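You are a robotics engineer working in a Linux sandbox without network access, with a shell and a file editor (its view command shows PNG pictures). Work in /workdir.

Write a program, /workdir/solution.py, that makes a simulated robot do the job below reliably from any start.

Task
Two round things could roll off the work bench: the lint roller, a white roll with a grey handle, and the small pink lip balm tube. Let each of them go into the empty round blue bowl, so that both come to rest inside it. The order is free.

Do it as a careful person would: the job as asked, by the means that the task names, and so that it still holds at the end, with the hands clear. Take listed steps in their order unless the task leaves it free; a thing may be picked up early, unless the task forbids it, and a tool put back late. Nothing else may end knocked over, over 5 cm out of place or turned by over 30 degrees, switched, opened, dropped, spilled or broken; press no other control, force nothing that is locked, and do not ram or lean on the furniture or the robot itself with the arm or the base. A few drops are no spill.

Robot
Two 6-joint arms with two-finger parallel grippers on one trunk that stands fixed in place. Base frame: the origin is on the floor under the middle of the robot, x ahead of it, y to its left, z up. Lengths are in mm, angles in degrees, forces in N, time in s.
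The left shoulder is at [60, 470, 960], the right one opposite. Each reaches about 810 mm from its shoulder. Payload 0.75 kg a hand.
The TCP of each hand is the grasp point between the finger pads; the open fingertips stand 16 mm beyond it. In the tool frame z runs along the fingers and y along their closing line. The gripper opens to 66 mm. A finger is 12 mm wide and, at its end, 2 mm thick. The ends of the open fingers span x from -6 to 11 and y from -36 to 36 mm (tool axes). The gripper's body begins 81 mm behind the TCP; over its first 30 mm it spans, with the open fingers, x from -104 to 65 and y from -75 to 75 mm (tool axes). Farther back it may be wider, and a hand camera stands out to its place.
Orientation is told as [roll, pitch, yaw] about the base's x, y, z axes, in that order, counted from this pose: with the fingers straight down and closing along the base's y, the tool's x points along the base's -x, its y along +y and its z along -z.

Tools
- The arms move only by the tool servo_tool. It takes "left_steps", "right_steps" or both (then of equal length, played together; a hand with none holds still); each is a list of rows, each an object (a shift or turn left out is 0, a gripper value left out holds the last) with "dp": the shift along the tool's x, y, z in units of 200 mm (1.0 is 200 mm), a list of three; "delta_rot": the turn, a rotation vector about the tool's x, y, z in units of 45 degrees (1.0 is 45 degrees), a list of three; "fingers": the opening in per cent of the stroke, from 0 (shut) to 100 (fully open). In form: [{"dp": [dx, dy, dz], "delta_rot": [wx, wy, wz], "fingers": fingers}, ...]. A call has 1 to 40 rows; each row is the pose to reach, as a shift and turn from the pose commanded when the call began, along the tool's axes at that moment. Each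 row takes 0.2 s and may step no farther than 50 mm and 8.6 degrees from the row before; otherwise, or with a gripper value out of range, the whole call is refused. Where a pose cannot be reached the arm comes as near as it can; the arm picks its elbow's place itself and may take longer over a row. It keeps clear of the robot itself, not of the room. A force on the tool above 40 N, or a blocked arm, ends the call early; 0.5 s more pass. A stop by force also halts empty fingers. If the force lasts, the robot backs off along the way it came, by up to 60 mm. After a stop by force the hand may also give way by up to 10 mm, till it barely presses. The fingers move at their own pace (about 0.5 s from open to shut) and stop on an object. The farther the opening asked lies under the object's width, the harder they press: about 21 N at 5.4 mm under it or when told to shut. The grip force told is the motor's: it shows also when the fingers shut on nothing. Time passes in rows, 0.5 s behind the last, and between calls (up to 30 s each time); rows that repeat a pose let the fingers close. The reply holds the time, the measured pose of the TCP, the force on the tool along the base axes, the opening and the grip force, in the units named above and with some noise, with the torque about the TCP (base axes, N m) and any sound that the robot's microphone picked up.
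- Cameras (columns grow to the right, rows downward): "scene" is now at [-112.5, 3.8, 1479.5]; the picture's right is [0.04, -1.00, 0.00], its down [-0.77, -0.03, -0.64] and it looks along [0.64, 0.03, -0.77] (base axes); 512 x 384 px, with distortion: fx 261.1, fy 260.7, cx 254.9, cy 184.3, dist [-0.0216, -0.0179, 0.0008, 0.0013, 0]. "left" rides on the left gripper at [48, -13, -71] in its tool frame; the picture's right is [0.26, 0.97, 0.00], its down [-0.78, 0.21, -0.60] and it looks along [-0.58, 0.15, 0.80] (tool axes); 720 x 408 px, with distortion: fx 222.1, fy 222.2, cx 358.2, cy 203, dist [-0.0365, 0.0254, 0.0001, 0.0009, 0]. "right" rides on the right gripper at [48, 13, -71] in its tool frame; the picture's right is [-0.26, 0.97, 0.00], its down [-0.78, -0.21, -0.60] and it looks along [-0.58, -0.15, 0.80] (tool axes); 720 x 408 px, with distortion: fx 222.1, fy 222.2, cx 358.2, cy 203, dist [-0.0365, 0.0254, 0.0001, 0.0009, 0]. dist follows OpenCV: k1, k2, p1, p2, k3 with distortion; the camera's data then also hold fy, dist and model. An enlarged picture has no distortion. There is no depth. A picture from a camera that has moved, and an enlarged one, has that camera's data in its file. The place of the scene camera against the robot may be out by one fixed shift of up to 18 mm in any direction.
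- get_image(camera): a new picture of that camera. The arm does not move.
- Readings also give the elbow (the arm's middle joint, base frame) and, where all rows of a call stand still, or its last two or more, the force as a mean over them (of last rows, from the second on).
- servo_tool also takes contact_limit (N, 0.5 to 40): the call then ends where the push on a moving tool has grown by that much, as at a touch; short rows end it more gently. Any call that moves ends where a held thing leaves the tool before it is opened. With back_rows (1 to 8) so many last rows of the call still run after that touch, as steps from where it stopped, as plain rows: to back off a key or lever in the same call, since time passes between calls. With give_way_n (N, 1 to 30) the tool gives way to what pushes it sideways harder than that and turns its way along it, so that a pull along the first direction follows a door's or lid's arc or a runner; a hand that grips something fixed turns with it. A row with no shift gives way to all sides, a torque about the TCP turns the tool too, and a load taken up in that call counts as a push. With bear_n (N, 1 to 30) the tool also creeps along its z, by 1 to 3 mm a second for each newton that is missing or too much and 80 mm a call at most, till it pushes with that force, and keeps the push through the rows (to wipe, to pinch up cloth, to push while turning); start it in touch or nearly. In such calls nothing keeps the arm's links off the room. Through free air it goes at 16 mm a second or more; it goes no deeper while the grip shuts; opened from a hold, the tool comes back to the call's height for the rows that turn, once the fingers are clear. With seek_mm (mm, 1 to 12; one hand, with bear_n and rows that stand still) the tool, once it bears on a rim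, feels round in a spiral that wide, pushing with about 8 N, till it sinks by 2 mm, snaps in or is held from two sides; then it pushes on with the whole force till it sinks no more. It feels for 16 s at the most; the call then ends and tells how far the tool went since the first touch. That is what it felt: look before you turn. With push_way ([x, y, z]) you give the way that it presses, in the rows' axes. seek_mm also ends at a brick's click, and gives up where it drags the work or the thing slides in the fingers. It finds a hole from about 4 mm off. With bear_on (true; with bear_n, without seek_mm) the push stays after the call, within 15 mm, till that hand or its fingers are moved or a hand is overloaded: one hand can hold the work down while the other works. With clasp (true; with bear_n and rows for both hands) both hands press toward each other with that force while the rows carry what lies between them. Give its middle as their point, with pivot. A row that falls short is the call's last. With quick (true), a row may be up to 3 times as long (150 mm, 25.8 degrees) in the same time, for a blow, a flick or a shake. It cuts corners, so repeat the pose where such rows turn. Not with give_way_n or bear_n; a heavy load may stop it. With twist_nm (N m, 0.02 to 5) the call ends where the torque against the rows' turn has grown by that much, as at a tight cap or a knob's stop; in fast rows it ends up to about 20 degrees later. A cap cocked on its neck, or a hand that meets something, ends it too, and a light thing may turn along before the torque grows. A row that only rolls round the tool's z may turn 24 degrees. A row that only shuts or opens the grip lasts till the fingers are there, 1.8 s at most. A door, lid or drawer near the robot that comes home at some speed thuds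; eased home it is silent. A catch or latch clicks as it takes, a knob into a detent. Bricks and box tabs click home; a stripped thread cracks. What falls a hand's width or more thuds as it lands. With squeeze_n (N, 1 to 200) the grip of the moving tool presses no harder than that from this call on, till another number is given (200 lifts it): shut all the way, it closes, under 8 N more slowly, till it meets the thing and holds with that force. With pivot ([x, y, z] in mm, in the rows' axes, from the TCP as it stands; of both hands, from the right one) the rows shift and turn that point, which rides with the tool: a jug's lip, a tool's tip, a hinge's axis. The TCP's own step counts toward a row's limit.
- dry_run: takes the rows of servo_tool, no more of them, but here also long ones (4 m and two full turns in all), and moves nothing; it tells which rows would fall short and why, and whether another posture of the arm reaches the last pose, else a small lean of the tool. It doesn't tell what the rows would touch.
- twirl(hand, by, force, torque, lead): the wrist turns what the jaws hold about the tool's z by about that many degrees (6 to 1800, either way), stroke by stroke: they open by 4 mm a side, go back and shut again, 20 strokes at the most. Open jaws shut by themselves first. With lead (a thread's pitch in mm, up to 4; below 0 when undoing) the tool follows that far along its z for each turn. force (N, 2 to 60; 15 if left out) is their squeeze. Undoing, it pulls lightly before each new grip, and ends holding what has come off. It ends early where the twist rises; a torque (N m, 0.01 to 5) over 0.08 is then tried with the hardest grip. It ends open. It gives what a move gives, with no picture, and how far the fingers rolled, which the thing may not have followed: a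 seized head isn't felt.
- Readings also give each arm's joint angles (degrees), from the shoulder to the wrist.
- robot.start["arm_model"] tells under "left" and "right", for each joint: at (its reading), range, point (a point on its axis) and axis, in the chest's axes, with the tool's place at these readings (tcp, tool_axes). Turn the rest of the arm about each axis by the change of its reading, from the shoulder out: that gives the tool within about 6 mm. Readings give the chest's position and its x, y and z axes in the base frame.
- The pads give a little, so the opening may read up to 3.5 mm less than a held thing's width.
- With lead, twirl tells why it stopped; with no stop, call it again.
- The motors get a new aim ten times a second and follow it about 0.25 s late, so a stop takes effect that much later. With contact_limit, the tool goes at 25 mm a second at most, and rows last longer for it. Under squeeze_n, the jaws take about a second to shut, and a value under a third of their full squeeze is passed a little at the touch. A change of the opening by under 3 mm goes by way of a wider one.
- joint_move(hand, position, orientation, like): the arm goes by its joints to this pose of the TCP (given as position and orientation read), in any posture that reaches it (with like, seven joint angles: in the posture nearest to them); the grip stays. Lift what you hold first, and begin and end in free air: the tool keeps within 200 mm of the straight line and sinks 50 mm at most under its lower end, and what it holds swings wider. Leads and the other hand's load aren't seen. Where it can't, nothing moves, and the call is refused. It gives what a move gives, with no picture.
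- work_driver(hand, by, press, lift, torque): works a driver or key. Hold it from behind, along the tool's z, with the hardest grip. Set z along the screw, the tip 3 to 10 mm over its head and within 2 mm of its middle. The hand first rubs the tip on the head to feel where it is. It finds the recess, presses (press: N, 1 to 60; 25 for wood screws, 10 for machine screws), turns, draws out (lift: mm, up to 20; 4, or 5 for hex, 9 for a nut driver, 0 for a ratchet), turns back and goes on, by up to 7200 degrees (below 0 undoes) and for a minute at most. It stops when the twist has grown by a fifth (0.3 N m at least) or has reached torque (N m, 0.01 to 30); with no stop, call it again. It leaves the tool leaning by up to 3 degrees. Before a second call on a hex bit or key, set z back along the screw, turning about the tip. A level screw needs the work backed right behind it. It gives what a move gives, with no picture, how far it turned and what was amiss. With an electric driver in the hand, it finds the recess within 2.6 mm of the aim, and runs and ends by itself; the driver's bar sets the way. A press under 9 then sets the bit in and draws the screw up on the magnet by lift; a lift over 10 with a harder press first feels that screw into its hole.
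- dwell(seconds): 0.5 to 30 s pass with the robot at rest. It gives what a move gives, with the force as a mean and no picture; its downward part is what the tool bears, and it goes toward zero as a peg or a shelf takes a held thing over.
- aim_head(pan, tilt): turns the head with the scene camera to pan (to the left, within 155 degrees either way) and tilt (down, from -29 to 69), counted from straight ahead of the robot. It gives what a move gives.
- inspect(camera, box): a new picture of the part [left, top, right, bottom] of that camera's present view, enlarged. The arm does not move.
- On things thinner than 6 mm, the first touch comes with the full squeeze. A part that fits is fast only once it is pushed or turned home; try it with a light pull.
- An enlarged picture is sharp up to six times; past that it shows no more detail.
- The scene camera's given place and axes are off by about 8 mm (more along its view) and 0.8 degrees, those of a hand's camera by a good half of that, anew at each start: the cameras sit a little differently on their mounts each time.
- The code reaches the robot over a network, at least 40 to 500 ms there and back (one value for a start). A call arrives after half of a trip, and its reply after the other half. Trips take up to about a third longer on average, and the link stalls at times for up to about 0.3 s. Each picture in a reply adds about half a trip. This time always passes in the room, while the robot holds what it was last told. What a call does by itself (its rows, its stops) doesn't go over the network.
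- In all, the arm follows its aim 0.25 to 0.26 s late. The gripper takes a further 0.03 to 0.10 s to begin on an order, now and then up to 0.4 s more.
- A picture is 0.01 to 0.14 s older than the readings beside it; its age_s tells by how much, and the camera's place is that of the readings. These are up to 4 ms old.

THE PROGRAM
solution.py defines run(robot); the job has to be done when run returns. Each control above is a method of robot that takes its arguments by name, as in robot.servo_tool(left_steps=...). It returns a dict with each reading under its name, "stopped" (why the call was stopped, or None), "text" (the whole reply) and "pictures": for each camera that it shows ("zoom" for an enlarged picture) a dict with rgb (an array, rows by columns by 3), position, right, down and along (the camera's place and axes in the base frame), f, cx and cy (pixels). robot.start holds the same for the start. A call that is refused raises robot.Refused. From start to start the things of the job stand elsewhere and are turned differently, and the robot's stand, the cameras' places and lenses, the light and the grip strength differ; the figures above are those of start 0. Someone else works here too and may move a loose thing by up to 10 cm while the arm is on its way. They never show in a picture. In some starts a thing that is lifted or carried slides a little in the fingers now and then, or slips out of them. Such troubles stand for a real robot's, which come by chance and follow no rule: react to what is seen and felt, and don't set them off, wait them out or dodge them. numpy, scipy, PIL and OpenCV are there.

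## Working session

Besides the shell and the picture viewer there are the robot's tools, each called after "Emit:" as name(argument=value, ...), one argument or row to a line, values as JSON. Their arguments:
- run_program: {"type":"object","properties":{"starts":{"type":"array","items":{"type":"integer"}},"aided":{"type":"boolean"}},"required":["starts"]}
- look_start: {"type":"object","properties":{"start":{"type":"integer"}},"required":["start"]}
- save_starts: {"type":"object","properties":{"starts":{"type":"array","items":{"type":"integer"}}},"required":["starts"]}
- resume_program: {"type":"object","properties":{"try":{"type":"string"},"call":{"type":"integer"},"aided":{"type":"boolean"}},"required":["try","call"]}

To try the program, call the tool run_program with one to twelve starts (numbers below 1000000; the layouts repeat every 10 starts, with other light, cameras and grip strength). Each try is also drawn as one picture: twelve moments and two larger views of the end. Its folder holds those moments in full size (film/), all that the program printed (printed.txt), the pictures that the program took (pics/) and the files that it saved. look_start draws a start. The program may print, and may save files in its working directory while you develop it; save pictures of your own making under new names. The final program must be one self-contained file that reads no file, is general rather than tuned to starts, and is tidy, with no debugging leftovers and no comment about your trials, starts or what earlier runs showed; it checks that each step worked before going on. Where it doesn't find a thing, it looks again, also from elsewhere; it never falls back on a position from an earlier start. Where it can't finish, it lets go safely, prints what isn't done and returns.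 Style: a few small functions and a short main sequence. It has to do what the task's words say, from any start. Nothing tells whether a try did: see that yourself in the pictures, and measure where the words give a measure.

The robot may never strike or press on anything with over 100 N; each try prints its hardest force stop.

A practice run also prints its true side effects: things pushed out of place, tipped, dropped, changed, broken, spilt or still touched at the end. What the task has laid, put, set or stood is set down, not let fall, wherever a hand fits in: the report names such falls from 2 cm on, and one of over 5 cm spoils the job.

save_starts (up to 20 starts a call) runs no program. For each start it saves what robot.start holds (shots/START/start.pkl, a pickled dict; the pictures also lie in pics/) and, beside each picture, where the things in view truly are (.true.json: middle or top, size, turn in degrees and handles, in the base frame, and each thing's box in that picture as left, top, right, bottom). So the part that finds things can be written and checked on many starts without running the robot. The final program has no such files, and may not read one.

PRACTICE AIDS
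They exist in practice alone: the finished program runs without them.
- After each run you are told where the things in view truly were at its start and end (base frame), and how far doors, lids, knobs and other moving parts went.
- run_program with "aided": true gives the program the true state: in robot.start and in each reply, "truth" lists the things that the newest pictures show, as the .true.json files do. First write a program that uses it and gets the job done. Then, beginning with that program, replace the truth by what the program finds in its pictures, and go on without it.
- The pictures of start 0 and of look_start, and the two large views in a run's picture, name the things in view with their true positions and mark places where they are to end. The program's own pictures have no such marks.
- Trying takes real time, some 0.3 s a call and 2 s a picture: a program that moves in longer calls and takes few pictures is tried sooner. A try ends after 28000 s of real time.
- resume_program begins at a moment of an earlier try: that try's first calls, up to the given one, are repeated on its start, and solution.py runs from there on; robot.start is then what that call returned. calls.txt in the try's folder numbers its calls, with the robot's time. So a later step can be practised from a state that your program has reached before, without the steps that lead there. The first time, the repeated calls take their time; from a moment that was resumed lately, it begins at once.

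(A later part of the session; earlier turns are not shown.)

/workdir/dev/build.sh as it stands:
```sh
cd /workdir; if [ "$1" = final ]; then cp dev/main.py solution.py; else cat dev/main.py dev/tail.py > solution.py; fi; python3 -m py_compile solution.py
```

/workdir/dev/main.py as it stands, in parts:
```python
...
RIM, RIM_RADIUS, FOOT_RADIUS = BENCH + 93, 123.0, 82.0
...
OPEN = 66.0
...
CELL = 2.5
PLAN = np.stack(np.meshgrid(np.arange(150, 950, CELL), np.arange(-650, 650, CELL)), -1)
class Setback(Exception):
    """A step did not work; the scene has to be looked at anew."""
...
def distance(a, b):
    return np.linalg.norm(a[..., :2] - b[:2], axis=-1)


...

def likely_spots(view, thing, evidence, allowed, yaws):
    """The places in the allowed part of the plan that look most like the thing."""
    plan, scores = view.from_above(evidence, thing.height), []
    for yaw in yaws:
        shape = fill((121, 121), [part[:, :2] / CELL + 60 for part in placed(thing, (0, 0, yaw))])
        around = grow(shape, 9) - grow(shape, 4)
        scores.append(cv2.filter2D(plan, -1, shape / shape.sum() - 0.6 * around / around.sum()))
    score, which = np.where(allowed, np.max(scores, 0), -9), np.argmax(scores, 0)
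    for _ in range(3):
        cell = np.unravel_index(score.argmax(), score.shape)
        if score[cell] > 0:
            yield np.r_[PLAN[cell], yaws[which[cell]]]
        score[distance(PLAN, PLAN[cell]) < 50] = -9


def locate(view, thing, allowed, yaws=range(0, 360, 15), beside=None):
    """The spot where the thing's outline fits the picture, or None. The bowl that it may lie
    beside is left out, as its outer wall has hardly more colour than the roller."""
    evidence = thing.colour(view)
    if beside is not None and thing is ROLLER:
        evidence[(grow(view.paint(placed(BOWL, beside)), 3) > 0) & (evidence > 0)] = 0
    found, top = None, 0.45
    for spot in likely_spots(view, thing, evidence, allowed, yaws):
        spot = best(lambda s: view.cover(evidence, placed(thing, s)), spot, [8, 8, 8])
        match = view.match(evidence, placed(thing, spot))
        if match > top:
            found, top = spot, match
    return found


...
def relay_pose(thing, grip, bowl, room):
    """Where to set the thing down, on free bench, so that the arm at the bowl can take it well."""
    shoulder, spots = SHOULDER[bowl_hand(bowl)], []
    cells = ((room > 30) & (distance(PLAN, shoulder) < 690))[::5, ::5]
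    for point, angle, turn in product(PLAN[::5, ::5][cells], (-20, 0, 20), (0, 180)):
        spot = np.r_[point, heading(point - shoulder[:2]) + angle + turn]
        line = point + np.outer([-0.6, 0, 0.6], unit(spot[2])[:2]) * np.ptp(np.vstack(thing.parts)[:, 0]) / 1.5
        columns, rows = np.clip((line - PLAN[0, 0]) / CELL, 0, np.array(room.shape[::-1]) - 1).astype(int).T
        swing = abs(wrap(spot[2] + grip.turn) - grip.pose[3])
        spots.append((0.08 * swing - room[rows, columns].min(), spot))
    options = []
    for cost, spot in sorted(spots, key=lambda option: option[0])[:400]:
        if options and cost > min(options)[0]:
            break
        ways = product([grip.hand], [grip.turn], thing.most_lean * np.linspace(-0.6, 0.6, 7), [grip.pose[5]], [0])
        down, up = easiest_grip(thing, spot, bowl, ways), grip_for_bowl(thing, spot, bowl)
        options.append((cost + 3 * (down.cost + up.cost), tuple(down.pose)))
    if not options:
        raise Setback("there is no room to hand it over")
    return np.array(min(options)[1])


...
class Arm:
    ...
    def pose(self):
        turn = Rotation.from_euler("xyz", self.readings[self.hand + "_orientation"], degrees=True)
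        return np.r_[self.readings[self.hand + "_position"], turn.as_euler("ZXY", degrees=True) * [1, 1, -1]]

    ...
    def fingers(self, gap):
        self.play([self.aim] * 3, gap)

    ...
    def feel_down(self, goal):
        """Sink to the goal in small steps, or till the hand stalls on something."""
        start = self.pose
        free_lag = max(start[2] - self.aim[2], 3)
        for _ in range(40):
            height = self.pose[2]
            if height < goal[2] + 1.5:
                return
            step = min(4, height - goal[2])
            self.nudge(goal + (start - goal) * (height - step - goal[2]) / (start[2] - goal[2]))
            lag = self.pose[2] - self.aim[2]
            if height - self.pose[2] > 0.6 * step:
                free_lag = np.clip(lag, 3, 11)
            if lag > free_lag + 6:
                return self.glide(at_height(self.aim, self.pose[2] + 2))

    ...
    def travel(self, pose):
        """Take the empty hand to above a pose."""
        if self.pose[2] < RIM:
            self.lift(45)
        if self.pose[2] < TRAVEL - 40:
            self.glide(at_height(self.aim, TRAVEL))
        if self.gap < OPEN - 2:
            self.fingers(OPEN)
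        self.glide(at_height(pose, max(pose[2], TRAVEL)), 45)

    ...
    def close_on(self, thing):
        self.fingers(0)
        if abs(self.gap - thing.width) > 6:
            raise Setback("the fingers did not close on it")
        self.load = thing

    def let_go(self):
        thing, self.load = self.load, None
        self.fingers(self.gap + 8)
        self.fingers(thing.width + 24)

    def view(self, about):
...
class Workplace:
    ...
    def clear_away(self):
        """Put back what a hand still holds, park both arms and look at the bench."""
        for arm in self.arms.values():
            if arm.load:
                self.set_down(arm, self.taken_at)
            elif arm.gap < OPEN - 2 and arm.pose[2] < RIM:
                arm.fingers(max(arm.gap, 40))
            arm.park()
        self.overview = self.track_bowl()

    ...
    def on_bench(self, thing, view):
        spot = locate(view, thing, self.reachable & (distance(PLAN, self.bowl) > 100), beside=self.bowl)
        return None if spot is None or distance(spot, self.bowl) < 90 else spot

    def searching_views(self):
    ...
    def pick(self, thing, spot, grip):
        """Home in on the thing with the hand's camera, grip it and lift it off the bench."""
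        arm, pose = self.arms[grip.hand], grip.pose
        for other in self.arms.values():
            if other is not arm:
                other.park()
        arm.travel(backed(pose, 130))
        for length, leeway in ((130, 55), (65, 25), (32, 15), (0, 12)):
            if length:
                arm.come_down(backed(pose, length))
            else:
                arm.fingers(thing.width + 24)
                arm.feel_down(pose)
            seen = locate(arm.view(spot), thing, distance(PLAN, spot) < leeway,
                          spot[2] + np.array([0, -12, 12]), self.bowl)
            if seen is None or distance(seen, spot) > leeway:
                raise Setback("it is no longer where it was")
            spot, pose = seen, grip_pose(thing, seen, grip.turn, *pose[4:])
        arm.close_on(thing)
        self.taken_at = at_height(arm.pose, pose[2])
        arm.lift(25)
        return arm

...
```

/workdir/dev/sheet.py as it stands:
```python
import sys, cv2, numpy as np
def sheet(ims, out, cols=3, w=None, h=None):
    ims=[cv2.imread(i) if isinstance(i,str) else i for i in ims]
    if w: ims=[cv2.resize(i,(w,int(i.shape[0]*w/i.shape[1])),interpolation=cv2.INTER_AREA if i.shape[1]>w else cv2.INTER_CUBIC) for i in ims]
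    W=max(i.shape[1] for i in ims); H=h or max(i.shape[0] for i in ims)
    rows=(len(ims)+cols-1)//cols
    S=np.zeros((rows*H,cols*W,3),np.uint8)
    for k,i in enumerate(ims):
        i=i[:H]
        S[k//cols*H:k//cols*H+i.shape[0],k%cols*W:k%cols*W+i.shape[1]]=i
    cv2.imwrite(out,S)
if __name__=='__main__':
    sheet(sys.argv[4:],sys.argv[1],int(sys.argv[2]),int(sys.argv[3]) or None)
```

```bash
cd /workdir; cat > dev/v.py <<'E'
import sys,pickle; sys.path.insert(0,'/workdir/dev')
import cv2, numpy as np
from sheet import sheet
def load(run):
    L=pickle.load(open(f'/workdir/runs/{run}/log.pkl','rb'))
    for e in L: e['pic']['rgb']=cv2.imdecode(e['pic']['rgb'],1)
    return L
if __name__=='__main__':
    ims=[]
    for a in sys.argv[3:]:
        run,sel=a.split(':'); L=load(run)
        idx=[int(k) for k in sel.split(',')] if sel[0].isdigit() or sel[0]=='-' else [i for i,e in enumerate(L) if sel in e['tag']+' '+e['cam']]
        for i in idx:
            im=L[i]['pic']['rgb'][...,::-1].copy(); cv2.putText(im,f"{run} {i} {L[i]['tag'][-30:]}",(5,18),0,.55,(255,255,255),1); ims.append(im)
    sheet(ims,'/workdir/pics/a.png',int(sys.argv[1]),int(sys.argv[2]))
E
cut -c1-190 runs/008_start8/trace.txt | sed 's/  */ /g' | head -90; python3 dev/v.py 3 600 "008_start8:holds/view" "008_start0:holds/view"
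```

```text
2 l 3.8 clear_away/park/travel [ 264.3 377. 1057.4 -29.8 -0.1 -0.1] lag [ 4.3 -3. -2.6 0.2 -0.1 -0.1] F [10.0, -5.4, 5.0] gap 66.0 
3 r 7.0 clear_away/park/travel [ 260.8 -379.2 1058.7 29.9 0.8 0.2] lag [ 0.8 0.8 -1.3 -0.1 0.8 0.2] F [10.3, 6.5, 5.8] gap 66.0 
4 PIC 0 scene clear_away/track_bowl/head_views {'lint': (446, 54, 786, -45.0, 0), 'blue': (615, 206, 806, -53.0, 0), 'pink': (344, 51, 770, -135.0, 90)}
 > locate ('blue bowl', array([609. , 198. , -19.8]), [0.88, 0.89, 0.89]) 0.1s
5 l 10.1 bowl_holds/travel [510.7 241.5 962. -26.6 -0.3 19.6] lag [-0.6 1.8 -1. -0.2 -0.3 -0.4] F [-14.2, 8.5, -1.8] gap 66.0 
6 PIC 1 left bowl_holds/view {'lint': (446, 54, 786, -45.0, 0), 'blue': (615, 206, 806, -53.0, 0), 'pink': (344, 51, 770, -135.0, 90)}
 > mount_shift [ 5.8 -2.2 5.9] 0.1s
7 PIC 2 scene bowl_holds/track_bowl/head_views {'lint': (446, 54, 786, -45.0, 0), 'blue': (615, 206, 806, -53.0, 0), 'pink': (344, 51, 770, -135.0, 90)}
 > locate ('blue bowl', array([608.6, 198.2, 4.6]), [0.88, 0.88, 0.88]) 0.1s
 > fit_bowl (array([615.1, 207.5, 0. ]), [0.9]) 0.1s
 > locate ('lip balm tube', None, []) 0.4s
 > locate ('lip balm tube', array([351.1, 47.3, 136.2]), [0.84, 0.0, 0.0]) 0.4s
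PICK lip balm tube [351.1 47.3 136.2] Grip(cost=np.float64(0.438239475041126), hand='left', pose=array([350.4, 48. , 772.8, -43.8, 0. , 20. ]), turn=180) bowl [615.1 207.5 0. ] shift 
8 l 13.9 _pk2/pick/travel [317.4 82.1 951.8 -43.7 0.8 18.8] lag [ -0.9 3.3 -11.2 0.1 0.8 -1.2] F [-2.0, 5.5, -6.7] gap 66.0 
9 l 15.5 _pk2/pick/come_down/nudge [319.8 73.9 912.3 -44.3 -0.5 22. ] lag [ 0.6 -1.6 6.1 -0.4 0.3 0.8] F [2.0, -2.4, 6.8] gap 66.0 
10 l 16.7 _pk2/pick/come_down/nudge [318.5 78.3 895.1 -43.7 -0.1 20.1] lag [ 0.8 -2.1 6.2 -0.3 0.2 0.9] F [0.9, -2.9, 5.9] gap 66.0 
11 PIC 3 left _pk2/pick/view {'lint': (446, 54, 786, -45.0, 0), 'blue': (615, 206, 806, -53.0, 0), 'pink': (344, 51, 770, -135.0, 90)}
 > mount_shift [ 6.1 -2.5 5.3] 0.1s
 > locate ('lip balm tube', array([356.5, 48.9, 133. ]), [0.83]) 0.1s
12 l 18.6 _pk2/pick/come_down/nudge [338.5 69.2 830.7 -46.9 0.1 18.8] lag [-1.3 1.2 3. -0.2 0.3 -0.3] F [-9.2, 11.4, 3.6] gap 66.0 
13 l 19.6 _pk2/pick/come_down/nudge [341.7 65. 832.3 -47. 0. 20.3] lag [-0.3 0.3 4.6 -0.2 0.3 0. ] F [-5.9, 7.2, 3.8] gap 66.0 
14 PIC 4 left _pk2/pick/view {'lint': (446, 54, 786, -45.0, 0), 'blue': (615, 206, 806, -53.0, 0), 'pink': (344, 51, 770, -135.0, 90)}
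 > mount_shift [ 5.9 -2.3 5.3] 0.1s
 > locate ('lip balm tube', array([351.1, 45.8, 132.6]), [0.78]) 0.1s
15 l 21.1 _pk2/pick/come_down/nudge [343.6 57.5 801.2 -46.9 -0.1 19.9] lag [ 0.4 3.3 3. 0.2 0.2 -0.1] F [-7.3, 12.3, 5.9] gap 66.0 
16 l 22.1 _pk2/pick/come_down/nudge [342.5 54.5 800.6 -47.4 0.2 20. ] lag [-0.1 3.2 2.4 0.2 0.4 -0.1] F [-6.7, 13.2, 4.3] gap 66.0 
17 PIC 5 left _pk2/pick/view {'lint': (446, 54, 786, -45.0, 0), 'blue': (615, 206, 806, -53.0, 0), 'pink': (344, 51, 770, -135.0, 90)}
 > mount_shift [ 6.1 -2.2 5.5] 0.1s
 > locate ('lip balm tube', array([348.3, 44.9, 132.2]), [0.78]) 0.1s
18 l 23.8 _pk2/pick/fingers [342.6 52.7 800.2 -47.8 0. 20.1] lag [ 0. 1.4 2. -0.2 0.2 0. ] F [-7.9, 11.6, 3.2] gap 42.1 
19 l 24.8 _pk2/pick/feel_down/nudge [342.7 52.6 796.6 -47.8 0.1 19.9] lag [-0.6 2.3 2.4 -0.1 0.3 -0.2] F [-8.1, 10.8, 4.3] gap 42.1 
20 l 25.7 _pk2/pick/feel_down/nudge [344. 50.3 792.4 -47.8 0.1 19.8] lag [-0.6 1.9 2.2 -0.1 0.4 -0.5] F [-7.5, 11.1, 4.9] gap 42.1 
21 l 26.7 _pk2/pick/feel_down/nudge [345.5 47.6 789.9 -47.8 -0.1 20.6] lag [ 0.1 -0.2 3.7 -0.1 0.3 0.1] F [-2.2, 6.6, 5.8] gap 42.1 
22 l 27.7 _pk2/pick/feel_down/nudge [345.6 48.1 786.9 -48. 0.1 20.5] lag [ 0.5 -1.1 4.7 -0.3 0.4 0.5] F [-2.6, 3.7, 4.5] gap 42.1 
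23 l 28.7 _pk2/pick/feel_down/nudge [345.1 49.4 780.7 -47.5 -0.1 19.8] lag [-0.2 0.1 2.5 -0.1 0.3 0.3] F [-10.5, 13.3, 3.0] gap 42.1 
24 l 29.7 _pk2/pick/feel_down/nudge [346.6 46.9 778.8 -47.5 -0.1 19.7] lag [-0.5 0.3 4.6 0.2 0.2 -0. ] F [-10.8, 15.6, 8.1] gap 42.1 
25 l 30.7 _pk2/pick/feel_down/nudge [347.3 45.9 779. -47.6 -0.1 20.1] lag [-0.5 0.1 8.8 0.3 0.1 0.1] F [-9.8, 12.0, 16.8] gap 42.1 
26 l 31.7 _pk2/pick/feel_down/nudge [348.2 44.9 779. -47.5 -0.2 20.4] lag [ 0.5 -1.2 12.8 0.6 -0.1 0.5] F [-9.0, 11.0, 21.6] gap 42.1 
27 l 32.7 _pk2/pick/feel_down [347.9 45.6 778.8 -48.4 0.3 20.2] lag [ 0.2 -0.5 -2.2 -0.3 0.4 0.3] F [-2.7, 3.6, -0.6] gap 41.9 
28 PIC 6 left _pk2/pick/view {'lint': (446, 54, 786, -45.0, 0), 'blue': (615, 206, 806, -53.0, 0), 'pink': (344, 51, 770, -135.0, 90)}
 > locate ('lip balm tube', array([346.2, 45.3, 130.4]), [0.63]) 0.1s
29 l 34.7 _pk2/pick/close_on/fingers [347.5 46.3 778.8 -48.2 0.1 19.8] lag [-0.2 0.2 -2.2 -0.1 0.2 -0.1] F [-2.2, 3.8, 0.0] gap 17.7 
30 l 36.1 _pk2/pick/lift [344.8 52.3 806.9 -47.9 0.4 18. ] lag [ -3. 6.2 -16.9 0.2 0.5 -1.9] F [-2.0, 1.7, -9.8] gap 17.7 
31 PIC 7 scene lay_in_bowl/track_bowl/head_views {'lint': (446, 54, 786, -45.0, 0), 'blue': (615, 206, 806, -53.0, 0), 'pink': (341, 58, 798, -139.0, 88)}
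 > locate ('blue bowl', array([613.7, 207.3, -14.6]), [0.89, 0.89, 0.89]) 0.1s
32 l 38.2 lay_in_bowl/carry [346.4 49.9 903.6 -47.7 0.4 18. ] lag [ -1.4 3.8 -19.4 0.4 0.5 -1.9] F [-1.0, 1.9, -9.8] gap 17.7 
33 l 42.8 lay_in_bowl/carry [590.9 214.6 924.3 -28.5 15.1 19.9] lag [-2.2 -1.6 1.3 -0.2 -0.6 -0.1] F [-20.3, 11.6, -3.7] gap 17.9 
34 l 44.2 lay_in_bowl/carry [627.9 239.2 923.4 -25.4 17.6 20. ] lag [-2. -2.5 0.4 -0.1 -0.4 -0. ] F [-24.4, 12.7, -3.8] gap 17.9 
35 l 45.6 lay_in_bowl/come_down/nudge [633.4 240.9 889. -25.5 18. 20.5] lag [ 1.4 -3.2 6.4 -0.2 -0.5 0.5] F [4.8, -1.7, 7.1] gap 17.9 
36 l 46.6 lay_in_bowl/come_down/nudge [630.5 243.2 880.6 -25.2 18. 20. ] lag [ 2. -1.7 4. 0. -0.5 0.5] F [-7.4, 4.4, 2.4] gap 17.9 
37 PIC 8 scene lay_in_bowl/track_bowl/head_views {'lint': (446, 54, 786, -45.0, 0), 'blue': (615, 206, 806, -53.0, 0), 'pink': (625, 252, 867, -105.0, 92)}
 > locate ('blue bowl', array([615.5, 206.6, 0.5]), [0.87, 0.87, 0.87]) 0.1s
38 l 48.4 lay_in_bowl/come_down/nudge [630.2 241. 821.9 -25.2 18.1 19.8] lag [ 2.2 -2.4 5.9 0.2 -0.3 0.4] F [4.9, -2.1, 5.3] gap 17.9 
39 PIC 9 scene lay_in_bowl/track_bowl/head_views {'lint': (446, 54, 786, -45.0, 0), 'blue': (615, 206, 806, -53.0, 0), 'pink': (624, 251, 809, -105.0, 92)}
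 > locate ('blue bowl', array([616.3, 207.6, -60.6]), [0.86, 0.86, 0.86]) 0.1s
40 l 49.7 lay_in_bowl/feel_down/nudge [629.8 240.7 818.1 -25.1 18.1 19.8] lag [ 1.9 -2.7 6.1 0.3 -0.3 0.3] F [4.9, -2.5, 6.1] gap 17.9 
41 l 50.7 lay_in_bowl/feel_down/nudge [629.6 240.7 813.1 -25.2 18.1 19.8] lag [ 1.3 -3.1 5.1 0.4 -0.3 0.3] F [4.8, -3.4, 5.5] gap 17.9 
42 l 51.6 lay_in_bowl/feel_down/nudge [630.4 239.7 808. -25.4 18.1 20. ] lag [ 1.6 -4.6 4. 0.2 -0.3 0.5] F [3.9, -3.6, 4.1] gap 17.9 
43 l 52.8 lay_in_bowl/feel_down/nudge [630. 240.5 805.3 -25.7 18.1 19.8] lag [ 1.5 -5.4 5.3 -0.3 -0.2 0.4] F [1.5, -2.2, 4.8] gap 17.9 
44 l 53.8 lay_in_bowl/feel_down/nudge [629.3 242.9 801.3 -25.4 18.1 19.6] lag [ 0.7 -3.7 5.3 -0.4 -0.2 0.1] F [-0.4, -0.7, 3.8] gap 17.9 
45 l 54.7 lay_in_bowl/feel_down/nudge [629.3 243.5 795.2 -24.7 18. 19.6] lag [-0.1 -1.6 3.2 0.2 -0.3 -0.2] F [-6.4, 3.1, 4.3] gap 17.9 
46 l 55.7 lay_in_bowl/feel_down/nudge [631.4 241.9 792.8 -25.1 18.1 20.3] lag [ 1.3 -1.1 4.8 0.4 -0.3 0.2] F [-0.7, 1.0, 4.7] gap 17.9 
47 l 56.7 lay_in_bowl/feel_down/nudge [630.9 241.2 789.9 -25.3 18.2 20.5] lag [ 2.2 -1.4 5.9 0.4 -0.2 0.7] F [5.2, -2.5, 5.5] gap 17.9 
48 l 57.7 lay_in_bowl/feel_down/nudge [629.5 241.8 787.3 -25.4 18.2 19.9] lag [ 1.7 -1.1 7.3 0.3 0. 0.7] F [-12.1, 8.5, 6.4] gap 17.9 
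49 l 58.7 lay_in_bowl/feel_down/nudge [630.6 240.8 786.9 -25.7 18.1 19.9] lag [ 2.3 -1.9 10.9 0. 0.1 0.6] F [-20.9, 11.6, 8.9] gap 17.9 
50 l 59.8 lay_in_bowl/feel_down/nudge [630.8 240.6 786.5 -25.7 18. 19.9] lag [ 3.1 -2.8 14.5 -0.3 0.1 0.6] F [-15.7, 8.2, 10.8] gap 17.9 
51 l 60.8 lay_in_bowl/feel_down [629.1 241.4 786.1 -25.8 18. 19.3] lag [ 1.4 -2. -2.4 -0.5 0.1 -0.1] F [-2.7, 1.3, 0.7] gap 17.9 
52 l 62.1 lay_in_bowl/let_go/fingers [628.9 241.7 786.7 -25.3 17.7 19.5] lag [ 1.2 -1.7 -1.8 0.1 -0.2 0.1] F [14.0, -6.9, 1.6] gap 26.0 
53 l 63.5 lay_in_bowl/let_go/fingers [629.7 242.6 788.7 -25.3 17.9 19.6] lag [ 2. -0.8 0.2 0.1 -0. 0.3] F [-2.2, 2.3, 3.4] gap 41.6 
54 l 64.7 clear_away/fingers [629.7 242.5 788.8 -25.3 17.9 19.6] lag [ 2. -0.9 0.3 0.1 -0. 0.3] F [-1.0, 1.7, 2.8] gap 41.6 
55 l 66.5 clear_away/park/travel/lift [616.8 233.4 826.3 -25.9 17.8 16.9] lag [ -5. 2.5 -25.3 -0.5 -0. -2.4] F [-1.5, 1.5, -8.8] gap 41.9 
56 l 68.1 clear_away/park/travel [620.7 231.5 937.1 -25.9 17.8 16.9] lag [ -1.1 0.6 -25.9 -0.5 -0. -2.4] F [-1.9, 1.0, -9.7] gap 41.9 
57 l 69.5 clear_away/park/travel/fingers [620.6 231.4 938. -26.1 17.9 16.9] lag [ -1.2 0.5 -25. -0.8 0. -2.4] F [0.2, 0.9, -7.6] gap 65.8 
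58 l 73.3 clear_away/park/travel [ 263.3 377.3 1060.4 -29.9 -0.2 0.1] lag [ 3.3 -2.7 0.4 0.1 -0.2 0.1] F [9.5, -6.1, 3.7] gap 65.8 
59 PIC 10 scene clear_away/track_bowl/head_views {'lint': (446, 54, 786, -45.0, 0), 'blue': (605, 196, 806, -51.0, 0), 'pink': (614, 248, 774, -113.0, 90)}
 > locate ('blue bowl', array([606.3, 196.1, 2.1]), [0.86, 0.86, 0.86]) 0.1s
60 l 76.3 bowl_holds/travel [505. 240.6 964.9 -26.7 -0.1 19.5] lag [-3.8 2.3 1.9 -0.1 -0.1 -0.5] F [-14.0, 8.6, -1.9] gap 65.8 
61 PIC 11 left bowl_holds/view {'lint': (446, 54, 786, -45.0, 0), 'blue': (605, 196, 806, -51.0, 0), 'pink': (614, 248, 774, -113.0, 90)}
 > mount_shift [ 6.3 -2.8 5.6] 0.1s
62 PIC 12 scene bowl_holds/track_bowl/head_views {'lint': (446, 54, 786, -45.0, 0), 'blue': (605, 196, 806, -51.0, 0), 'pink': (614, 248, 774, -113.0, 90)}
 > locate ('blue bowl', array([606.3, 195.6, -14.4]), [0.86, 0.86, 0.86]) 0.1s
 > fit_bowl (array([604.6, 196.5, 0. ]), [0.87]) 0.1s
 > locate ('lip balm tube', array([626.7, 254.1, 157.5]), [0.62]) 0.4s
63 l 80.0 clear_away/park/travel [ 261.8 378.7 1060.9 -30.1 -0.3 0.2] lag [ 1.8 -1.3 0.9 -0.1 -0.3 0.2] F [10.1, -5.4, 4.2] gap 65.8 
64 PIC 13 scene clear_away/track_bowl/head_views {'lint': (446, 54, 786, -45.0, 0), 'blue': (605, 196, 806, -51.0, 0), 'pink': (614, 248, 774, -113.0, 90)}
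 > locate ('blue bowl', array([604.7, 196.9, -14.2]), [0.86, 0.86, 0.86]) 0.1s
65 l 83.1 bowl_holds/travel [505.7 240.2 963.7 -26.7 0. 19.6] lag [-1.6 1.2 0.7 -0.1 0. -0.4] F [-13.7, 8.6, -2.6] gap 65.8 
66 PIC 14 left bowl_holds/view {'lint': (446, 54, 786, -45.0, 0), 'blue': (605, 196, 806, -51.0, 0), 'pink': (614, 248, 774, -113.0, 90)}
 > mount_shift [ 6. -2.2 5.7] 0.1s
67 PIC 15 scene bowl_holds/track_bowl/head_views {'lint': (446, 54, 786, -45.0, 0), 'blue': (605, 196, 806, -51.0, 0), 'pink': (614, 248, 774, -113.0, 90)}
```

View /workdir/pics/a.png

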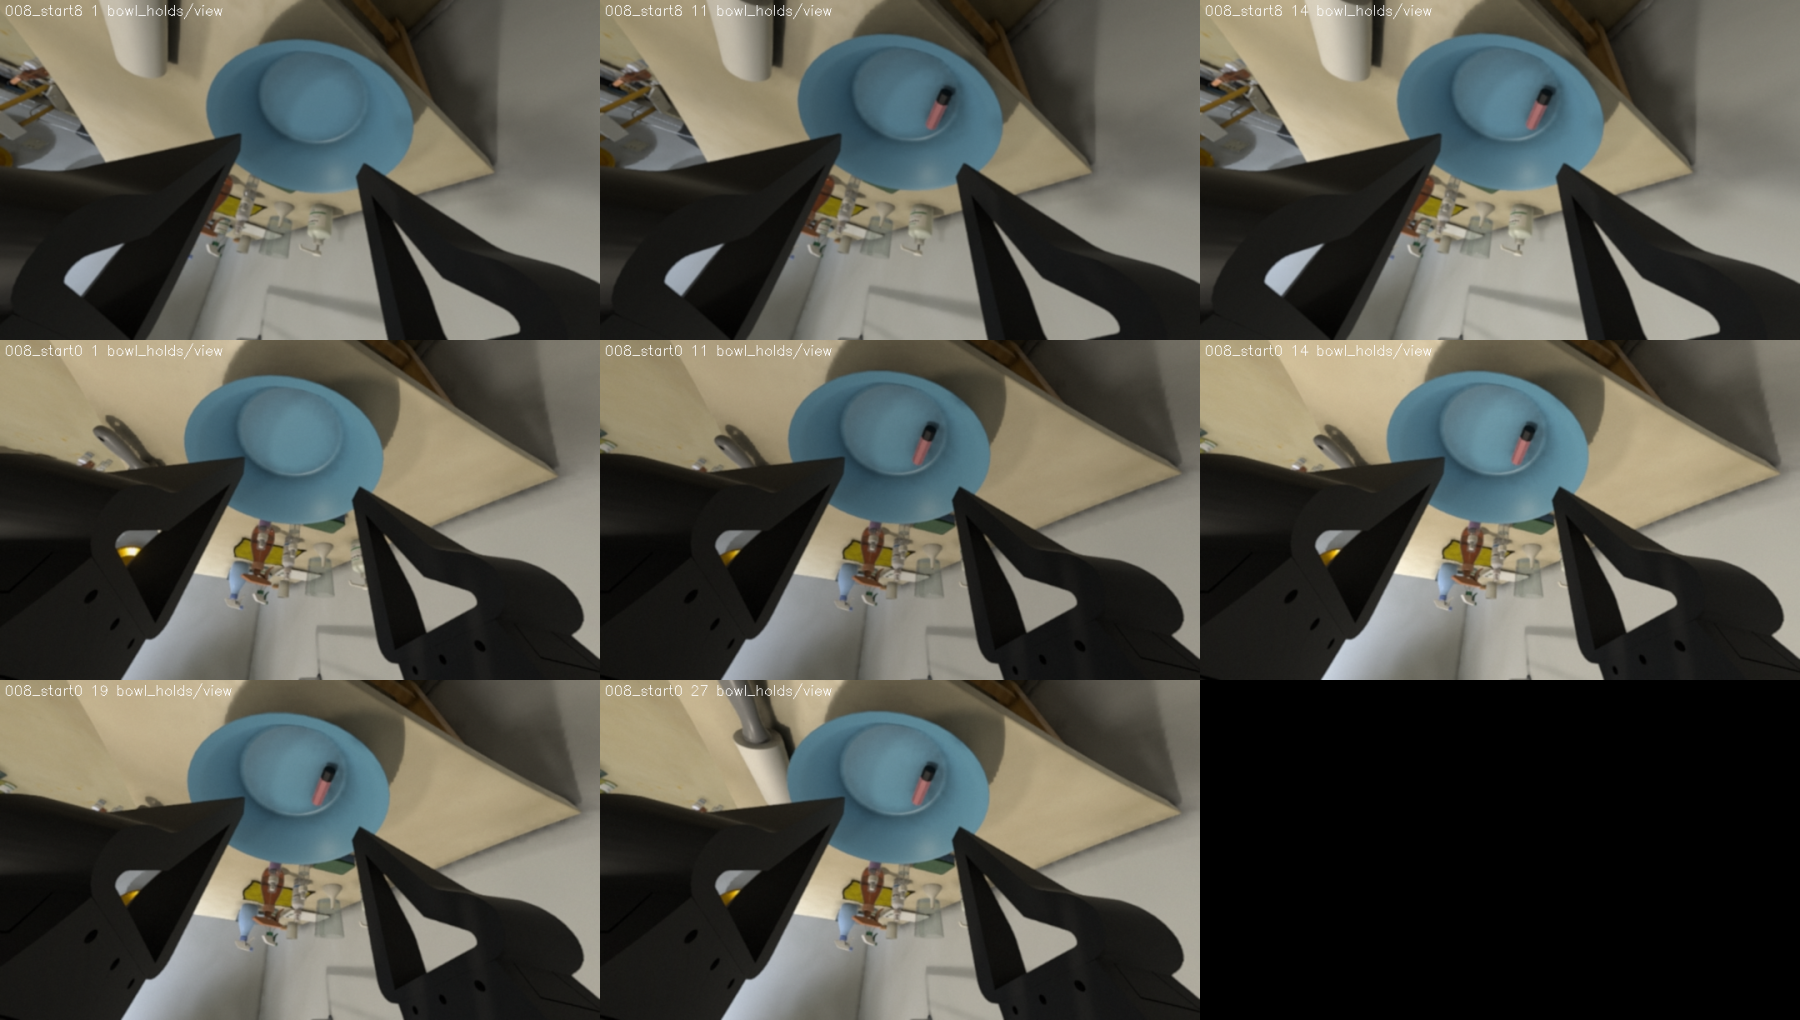

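```bash
cd /workdir; python3 - <<'E'
import re
s=open('dev/main.py').read()
def rep(a,b):
    global s
    assert s.count(a)==1,(s.count(a),a); s=s.replace(a,b)
rep('''        if match > top:
            found''','''        if match > top and on_plan(allowed, spot):
            found''')
rep('''def likely_spots(''','''def on_plan(layer, points):
    """What a layer of the plan holds at these points."""
    cells = np.clip((points[..., :2] - PLAN[0, 0]) / CELL + 0.5, 0, np.array(layer.shape[::-1]) - 1)
    return layer[tuple(cells.astype(int).T[::-1])]


def likely_spots(''')
rep('''        columns, rows = np.clip((line - PLAN[0, 0]) / CELL, 0, np.array(room.shape[::-1]) - 1).astype(int).T
''','')
rep("room[rows, columns].min()","min(on_plan(room, line).min(), 75)")
rep('''        spot = locate(view, thing, self.reachable & (distance(PLAN, self.bowl) > 100), beside=self.bowl)
        return None if spot is None or distance(spot, self.bowl) < 90 else spot
''','''        return locate(view, thing, self.reachable & (distance(PLAN, self.bowl) > 90), beside=self.bowl)
''')
rep("if seen is None or distance(seen, spot) > leeway:","if seen is None:")
rep("self.pose[2] + 2))","self.pose[2] + 11))")
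rep('''        self.fingers(self.gap + 8)
        self.fingers(thing.width + 24)
''','''        self.fingers(self.gap + 6)
        self.fingers(1.5 * thing.width)
''')
rep('''            elif arm.gap < OPEN - 2 and arm.pose[2] < RIM:
                arm.fingers(max(arm.gap, 40))
''','')
rep('''            raise Setback("the fingers did not close on it")''','''            self.fingers(OPEN)
            raise Setback("the fingers did not close on it")''')
open('dev/main.py','w').write(s)
E
sh dev/build.sh; grep -v "feel_down/nudge\|mount_shift\|blue bowl" runs/008_start0/trace.txt | sed 's/  */ /g; s/_pk2.//' | cut -c1-200 | sed -n '/PICK lint/,$p' | head -70
```

```text
PICK lint roller [ 544.2 -180. 340. ] Grip(cost=np.float64(0.19964460598061806), hand='right', pose=array([ 543.7, -179.8, 788.5, -20. , 0. , 10. ]), turn=0) bowl [550.8 110.7 0. ] shift [ 1.8 -6.1 0.
66 l 92.2 pick/park/travel [ 259.8 380. 1059.6 -30.3 -0.6 0.7] lag [-0.2 0. -0.4 -0.3 -0.6 0.7] F [9.9, -6.1, 5.2] gap 66.1 
67 r 96.2 pick/travel [ 520.9 -173.1 963.7 -19.7 0.4 9.4] lag [-1.6 -1. 0.7 0.2 0.4 -0.6] F [-19.3, -14.1, -4.8] gap 66.1 
68 r 97.6 pick/come_down/nudge [ 523.9 -169.7 920.2 -20.3 0.5 10.3] lag [-0.2 1.5 4.4 -0.1 0.9 -0.3] F [3.6, 2.6, 5.5] gap 66.1 
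69 r 98.7 pick/come_down/nudge [ 522.6 -170.7 916.9 -19.9 0. 10.1] lag [-0.1 2.9 4.8 -0.1 0.9 -0.2] F [3.3, 2.3, 5.4] gap 66.1 
70 PIC 16 right pick/view {'lint': (528, -178, 786, -20.0, 0), 'blue': (553, 105, 806, -134.0, 0), 'pink': (575, 148, 774, -126.0, 90)}
 > locate ('lint roller', array([ 547.5, -193.2, 340.6]), [0.88, 0.88]) 0.1s
71 r 100.7 pick/come_down/nudge [ 535.8 -188. 853. -19.4 -0.3 9.9] lag [-0.7 4.2 5.4 -0. 0.6 -0.3] F [0.5, 1.4, 5.1] gap 66.1 
72 PIC 17 right pick/view {'lint': (580, -211, 786, -20.0, 0), 'blue': (553, 105, 806, -134.0, 0), 'pink': (575, 148, 774, -126.0, 90)}
 > locate ('lint roller', array([ 594.2, -218.5, 341.5]), [0.84]) 0.1s
SETBACK it is no longer where it was
73 r 102.8 clear_away/park/travel [ 533.5 -191.6 943.1 -19.3 -2.4 8.6] lag [ -3. 0.6 -19.9 0.1 -1.5 -1.6] F [-1.0, -0.8, -8.2] gap 66.1 
74 r 106.8 clear_away/park/travel [ 263.1 -378.7 1057.7 30. 0.6 0.1] lag [ 3.1 1.3 -2.3 0. 0.6 0.1] F [9.1, 4.8, 3.2] gap 66.1 
75 PIC 18 scene clear_away/track_bowl/head_views {'lint': (580, -211, 786, -20.0, 0), 'blue': (553, 105, 806, -134.0, 0), 'pink': (575, 148, 774, -126.0, 90)}
76 l 110.1 bowl_holds/travel [458.9 171.7 963.6 -36.1 -0.2 19.7] lag [-2.4 3.4 0.6 0.2 -0.2 -0.3] F [-13.0, 10.5, -2.9] gap 66.1 
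77 PIC 19 left bowl_holds/view {'lint': (580, -211, 786, -20.0, 0), 'blue': (553, 105, 806, -134.0, 0), 'pink': (575, 148, 774, -126.0, 90)}
78 PIC 20 scene bowl_holds/track_bowl/head_views {'lint': (580, -211, 786, -20.0, 0), 'blue': (553, 105, 806, -134.0, 0), 'pink': (575, 148, 774, -126.0, 90)}
 > fit_bowl (array([551.1, 110.4, 0. ]), [0.87]) 0.1s
 > locate ('lint roller', None, [-0.63, -0.64, -0.67]) 0.4s
 > locate ('lint roller', array([ 598.1, -213.5, 340.2]), [0.76, -0.55, 0.49]) 0.3s
 > any_grip Grip(cost=np.float64(0.19821397449319647), hand='right', pose=array([ 597.7, -213.3, 788.5, -19.8, 0. , 10. ]), turn=0) 0.2s
 > relay_pose [449.1 -37.9 788.3 -32.5 16. 10. ] 3.7s
PICK lint roller [ 598.1 -213.5 340.2] Grip(cost=np.float64(0.19821397449319647), hand='right', pose=array([ 597.7, -213.3, 788.5, -19.8, 0. , 10. ]), turn=0) bowl [551.1 110.4 0. ] shift [ 2.5 -6.8 0
79 l 118.5 pick/park/travel [ 260.2 380.2 1059.6 -30.1 -0.6 0.5] lag [ 0.2 0.2 -0.4 -0.1 -0.6 0.5] F [8.2, -5.9, 4.4] gap 66.1 
80 r 122.7 pick/travel [ 574.4 -204.6 962.9 -19.6 0.4 9.3] lag [-2. 1.1 -0.1 0.2 0.4 -0.7] F [-24.0, -14.4, -7.3] gap 66.1 
81 r 124.2 pick/come_down/nudge [ 578.7 -204.6 919.3 -20. 0.4 10. ] lag [ 0.3 2.1 2.7 -0. 0.8 -0.7] F [-8.3, -5.1, 0.8] gap 66.1 
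82 r 125.3 pick/come_down/nudge [ 576.5 -206.2 911.1 -19.9 -0.4 10. ] lag [ 0.3 1.6 -2.7 -0.1 0.4 -0.7] F [3.6, 1.1, 2.3] gap 66.1 
83 PIC 21 right pick/view {'lint': (580, -211, 786, -20.0, 0), 'blue': (553, 105, 806, -134.0, 0), 'pink': (575, 148, 774, -126.0, 90)}
 > locate ('lint roller', array([ 597.8, -225.6, 340.7]), [0.87, 0.87]) 0.1s
84 r 127.3 pick/come_down/nudge [ 584.4 -218.9 859.1 -19.4 0.1 10.4] lag [-1.9 4.4 4. -0.2 0.5 -0.3] F [1.8, 2.4, 5.7] gap 66.1 
85 r 128.3 pick/come_down/nudge [ 586.3 -222.5 851.7 -19. 0. 10.1] lag [-2.2 3.6 3.2 0.2 0.5 -0.2] F [-6.4, -1.6, 3.6] gap 66.1 
86 PIC 22 right pick/view {'lint': (580, -211, 786, -20.0, 0), 'blue': (553, 105, 806, -134.0, 0), 'pink': (575, 148, 774, -126.0, 90)}
 > locate ('lint roller', array([ 596.9, -221.4, 341.2]), [0.85]) 0.1s
87 r 129.9 pick/come_down/nudge [ 589.4 -221.2 816.8 -18.7 -0.3 9.4] lag [-4. 1.9 0. 0.2 0.2 -0.8] F [-18.5, -8.7, 2.7] gap 66.1 
88 r 131.0 pick/come_down/nudge [ 593. -220.2 816.6 -18.8 0.1 10.3] lag [-2.1 1.1 -0.2 0.1 0.3 -0.5] F [-16.4, -9.1, 1.3] gap 66.1 
89 PIC 23 right pick/view {'lint': (580, -211, 786, -20.0, 0), 'blue': (553, 105, 806, -134.0, 0), 'pink': (575, 148, 774, -126.0, 90)}
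 > locate ('lint roller', array([ 598.8, -219.3, 340.9]), [0.81]) 0.1s
90 r 132.6 pick/fingers [ 593.3 -220. 816.9 -18.8 0.1 10.3] lag [-1.8 1.3 0.1 0.1 0.3 -0.5] F [-11.6, -5.8, 2.7] gap 66.1 
98 PIC 24 right pick/view {'lint': (580, -211, 786, -20.0, 0), 'blue': (553, 105, 806, -134.0, 0), 'pink': (575, 148, 774, -126.0, 90)}
 > locate ('lint roller', array([ 602.1, -219.3, 340.6]), [0.74]) 0.1s
99 r 141.6 pick/close_on/fingers [ 598.9 -219.8 789.4 -19. -0.1 10. ] lag [-1.7 2.3 0.6 0.2 0.4 -0.6] F [-7.7, -3.3, 3.8] gap 50.8 
100 r 143.2 pick/lift [ 593.7 -222.2 805.2 -19.2 -1.9 8.2] lag [ -7. -0.3 -29.2 0. -1.4 -2.4] F [-1.2, -0.7, -9.1] gap 50.8 
101 PIC 25 scene set_down/track_bowl/head_views {'lint': (574, -215, 802, -20.0, 3), 'blue': (553, 105, 806, -134.0, 0), 'pink': (575, 148, 774, -126.0, 90)}
102 r 147.6 set_down/carry [446.5 -41.1 814.6 -32.9 13.8 9.2] lag [ -2.6 -3.2 -19.8 -0.4 -2.2 -0.8] F [13.7, 16.3, -5.8] gap 50.8 
103 r 148.8 set_down/come_down/nudge [449.8 -36.5 809.2 -32.5 16.5 10.2] lag [ -1.9 -1.8 -14.9 -0.4 -1.6 -0.6] F [12.8, 13.1, -4.0] gap 50.9 
104 r 149.8 set_down/come_down/nudge [449. -37.7 807.4 -32.3 16.5 10.3] lag [ -2.1 -1.6 -11.9 -0.3 -1.1 -0.3] F [11.1, 12.8, -3.3] gap 50.9 
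116 r 162.3 set_down/feel_down [447.7 -40. 789. -32.7 15.1 9.8] lag [-0.1 1.6 -2. 0.4 -0. -0.1] F [-5.5, -7.0, 0.3] gap 50.9 
117 r 163.7 set_down/let_go/fingers [446.8 -40.9 789. -33.1 14.7 9.6] lag [-1. 0.7 -2. 0. -0.4 -0.4] F [-6.1, -6.4, 0.8] gap 58.9 
118 r 165.1 set_down/let_go/fingers [447. -40.8 789.1 -33.2 14.7 9.6] lag [-0.8 0.8 -1.9 -0.1 -0.4 -0.4] F [-4.6, -5.7, 0.6] gap 65.9 
119 r 167.0 clear_away/park/travel/lift [439.3 -51.3 836.5 -33.4 13.7 9.6] lag [ -2. 0.1 -16. -0.2 -1.4 -0.4] F [12.2, 14.8, -5.8] gap 65.9 
120 r 168.6 clear_away/park/travel [440. -51.1 945. -33.3 13.2 9.5] lag [ -1.3 0.3 -18. -0.2 -1.9 -0.5] F [-0.5, -0.3, -7.6] gap 65.9 
121 r 173.2 clear_away/park/travel [ 268.8 -362.2 1054.2 26.7 1.6 0.4] lag [ 0.2 2.2 -1.2 -0.3 0.9 -0.1] F [8.7, 6.0, 4.8] gap 65.9 
122 r 174.2 clear_away/park/travel [ 261.2 -379.4 1059.4 30.1 0.6 0.3] lag [ 1.2 0.6 -0.6 0.1 0.6 0.3] F [7.7, 4.5, 2.9] gap 65.9 
123 PIC 26 scene clear_away/track_bowl/head_views {'lint': (430, -28, 786, -35.0, 18), 'blue': (553, 105, 806, -134.0, 0), 'pink': (575, 148, 774, -126.0, 90)}
124 l 177.6 bowl_holds/travel [459.8 172. 964.2 -36. -0.4 19.7] lag [-2.6 4.1 1.2 0.2 -0.4 -0.3] F [-14.0, 10.5, -2.1] gap 66.1 
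125 PIC 27 left bowl_holds/view {'lint': (430, -28, 786, -35.0, 18), 'blue': (553, 105, 806, -134.0, 0), 'pink': (575, 148, 774, -126.0, 90)}
126 PIC 28 scene bowl_holds/track_bowl/head_views {'lint': (430, -28, 786, -35.0, 18), 'blue': (553, 105, 806, -134.0, 0), 'pink': (575, 148, 774, -126.0, 90)}
 > fit_bowl (array([551.8, 111.2, 0. ]), [0.87]) 0.1s
 > locate ('lint roller', array([743.3, 143.5, 256.2]), [-0.56, 0.68, -0.61]) 0.4s
127 l 181.8 clear_away/park/travel [ 261. 377.4 1059.3 -29.8 -0.6 0.4] lag [ 1. -2.6 -0.7 0.2 -0.6 0.4] F [10.1, -6.7, 5.8] gap 66.1 
128 PIC 29 scene clear_away/track_bowl/head_views {'lint': (430, -28, 786, -35.0, 18), 'blue': (553, 105, 806, -134.0, 0), 'pink': (575, 148, 774, -126.0, 90)}
```

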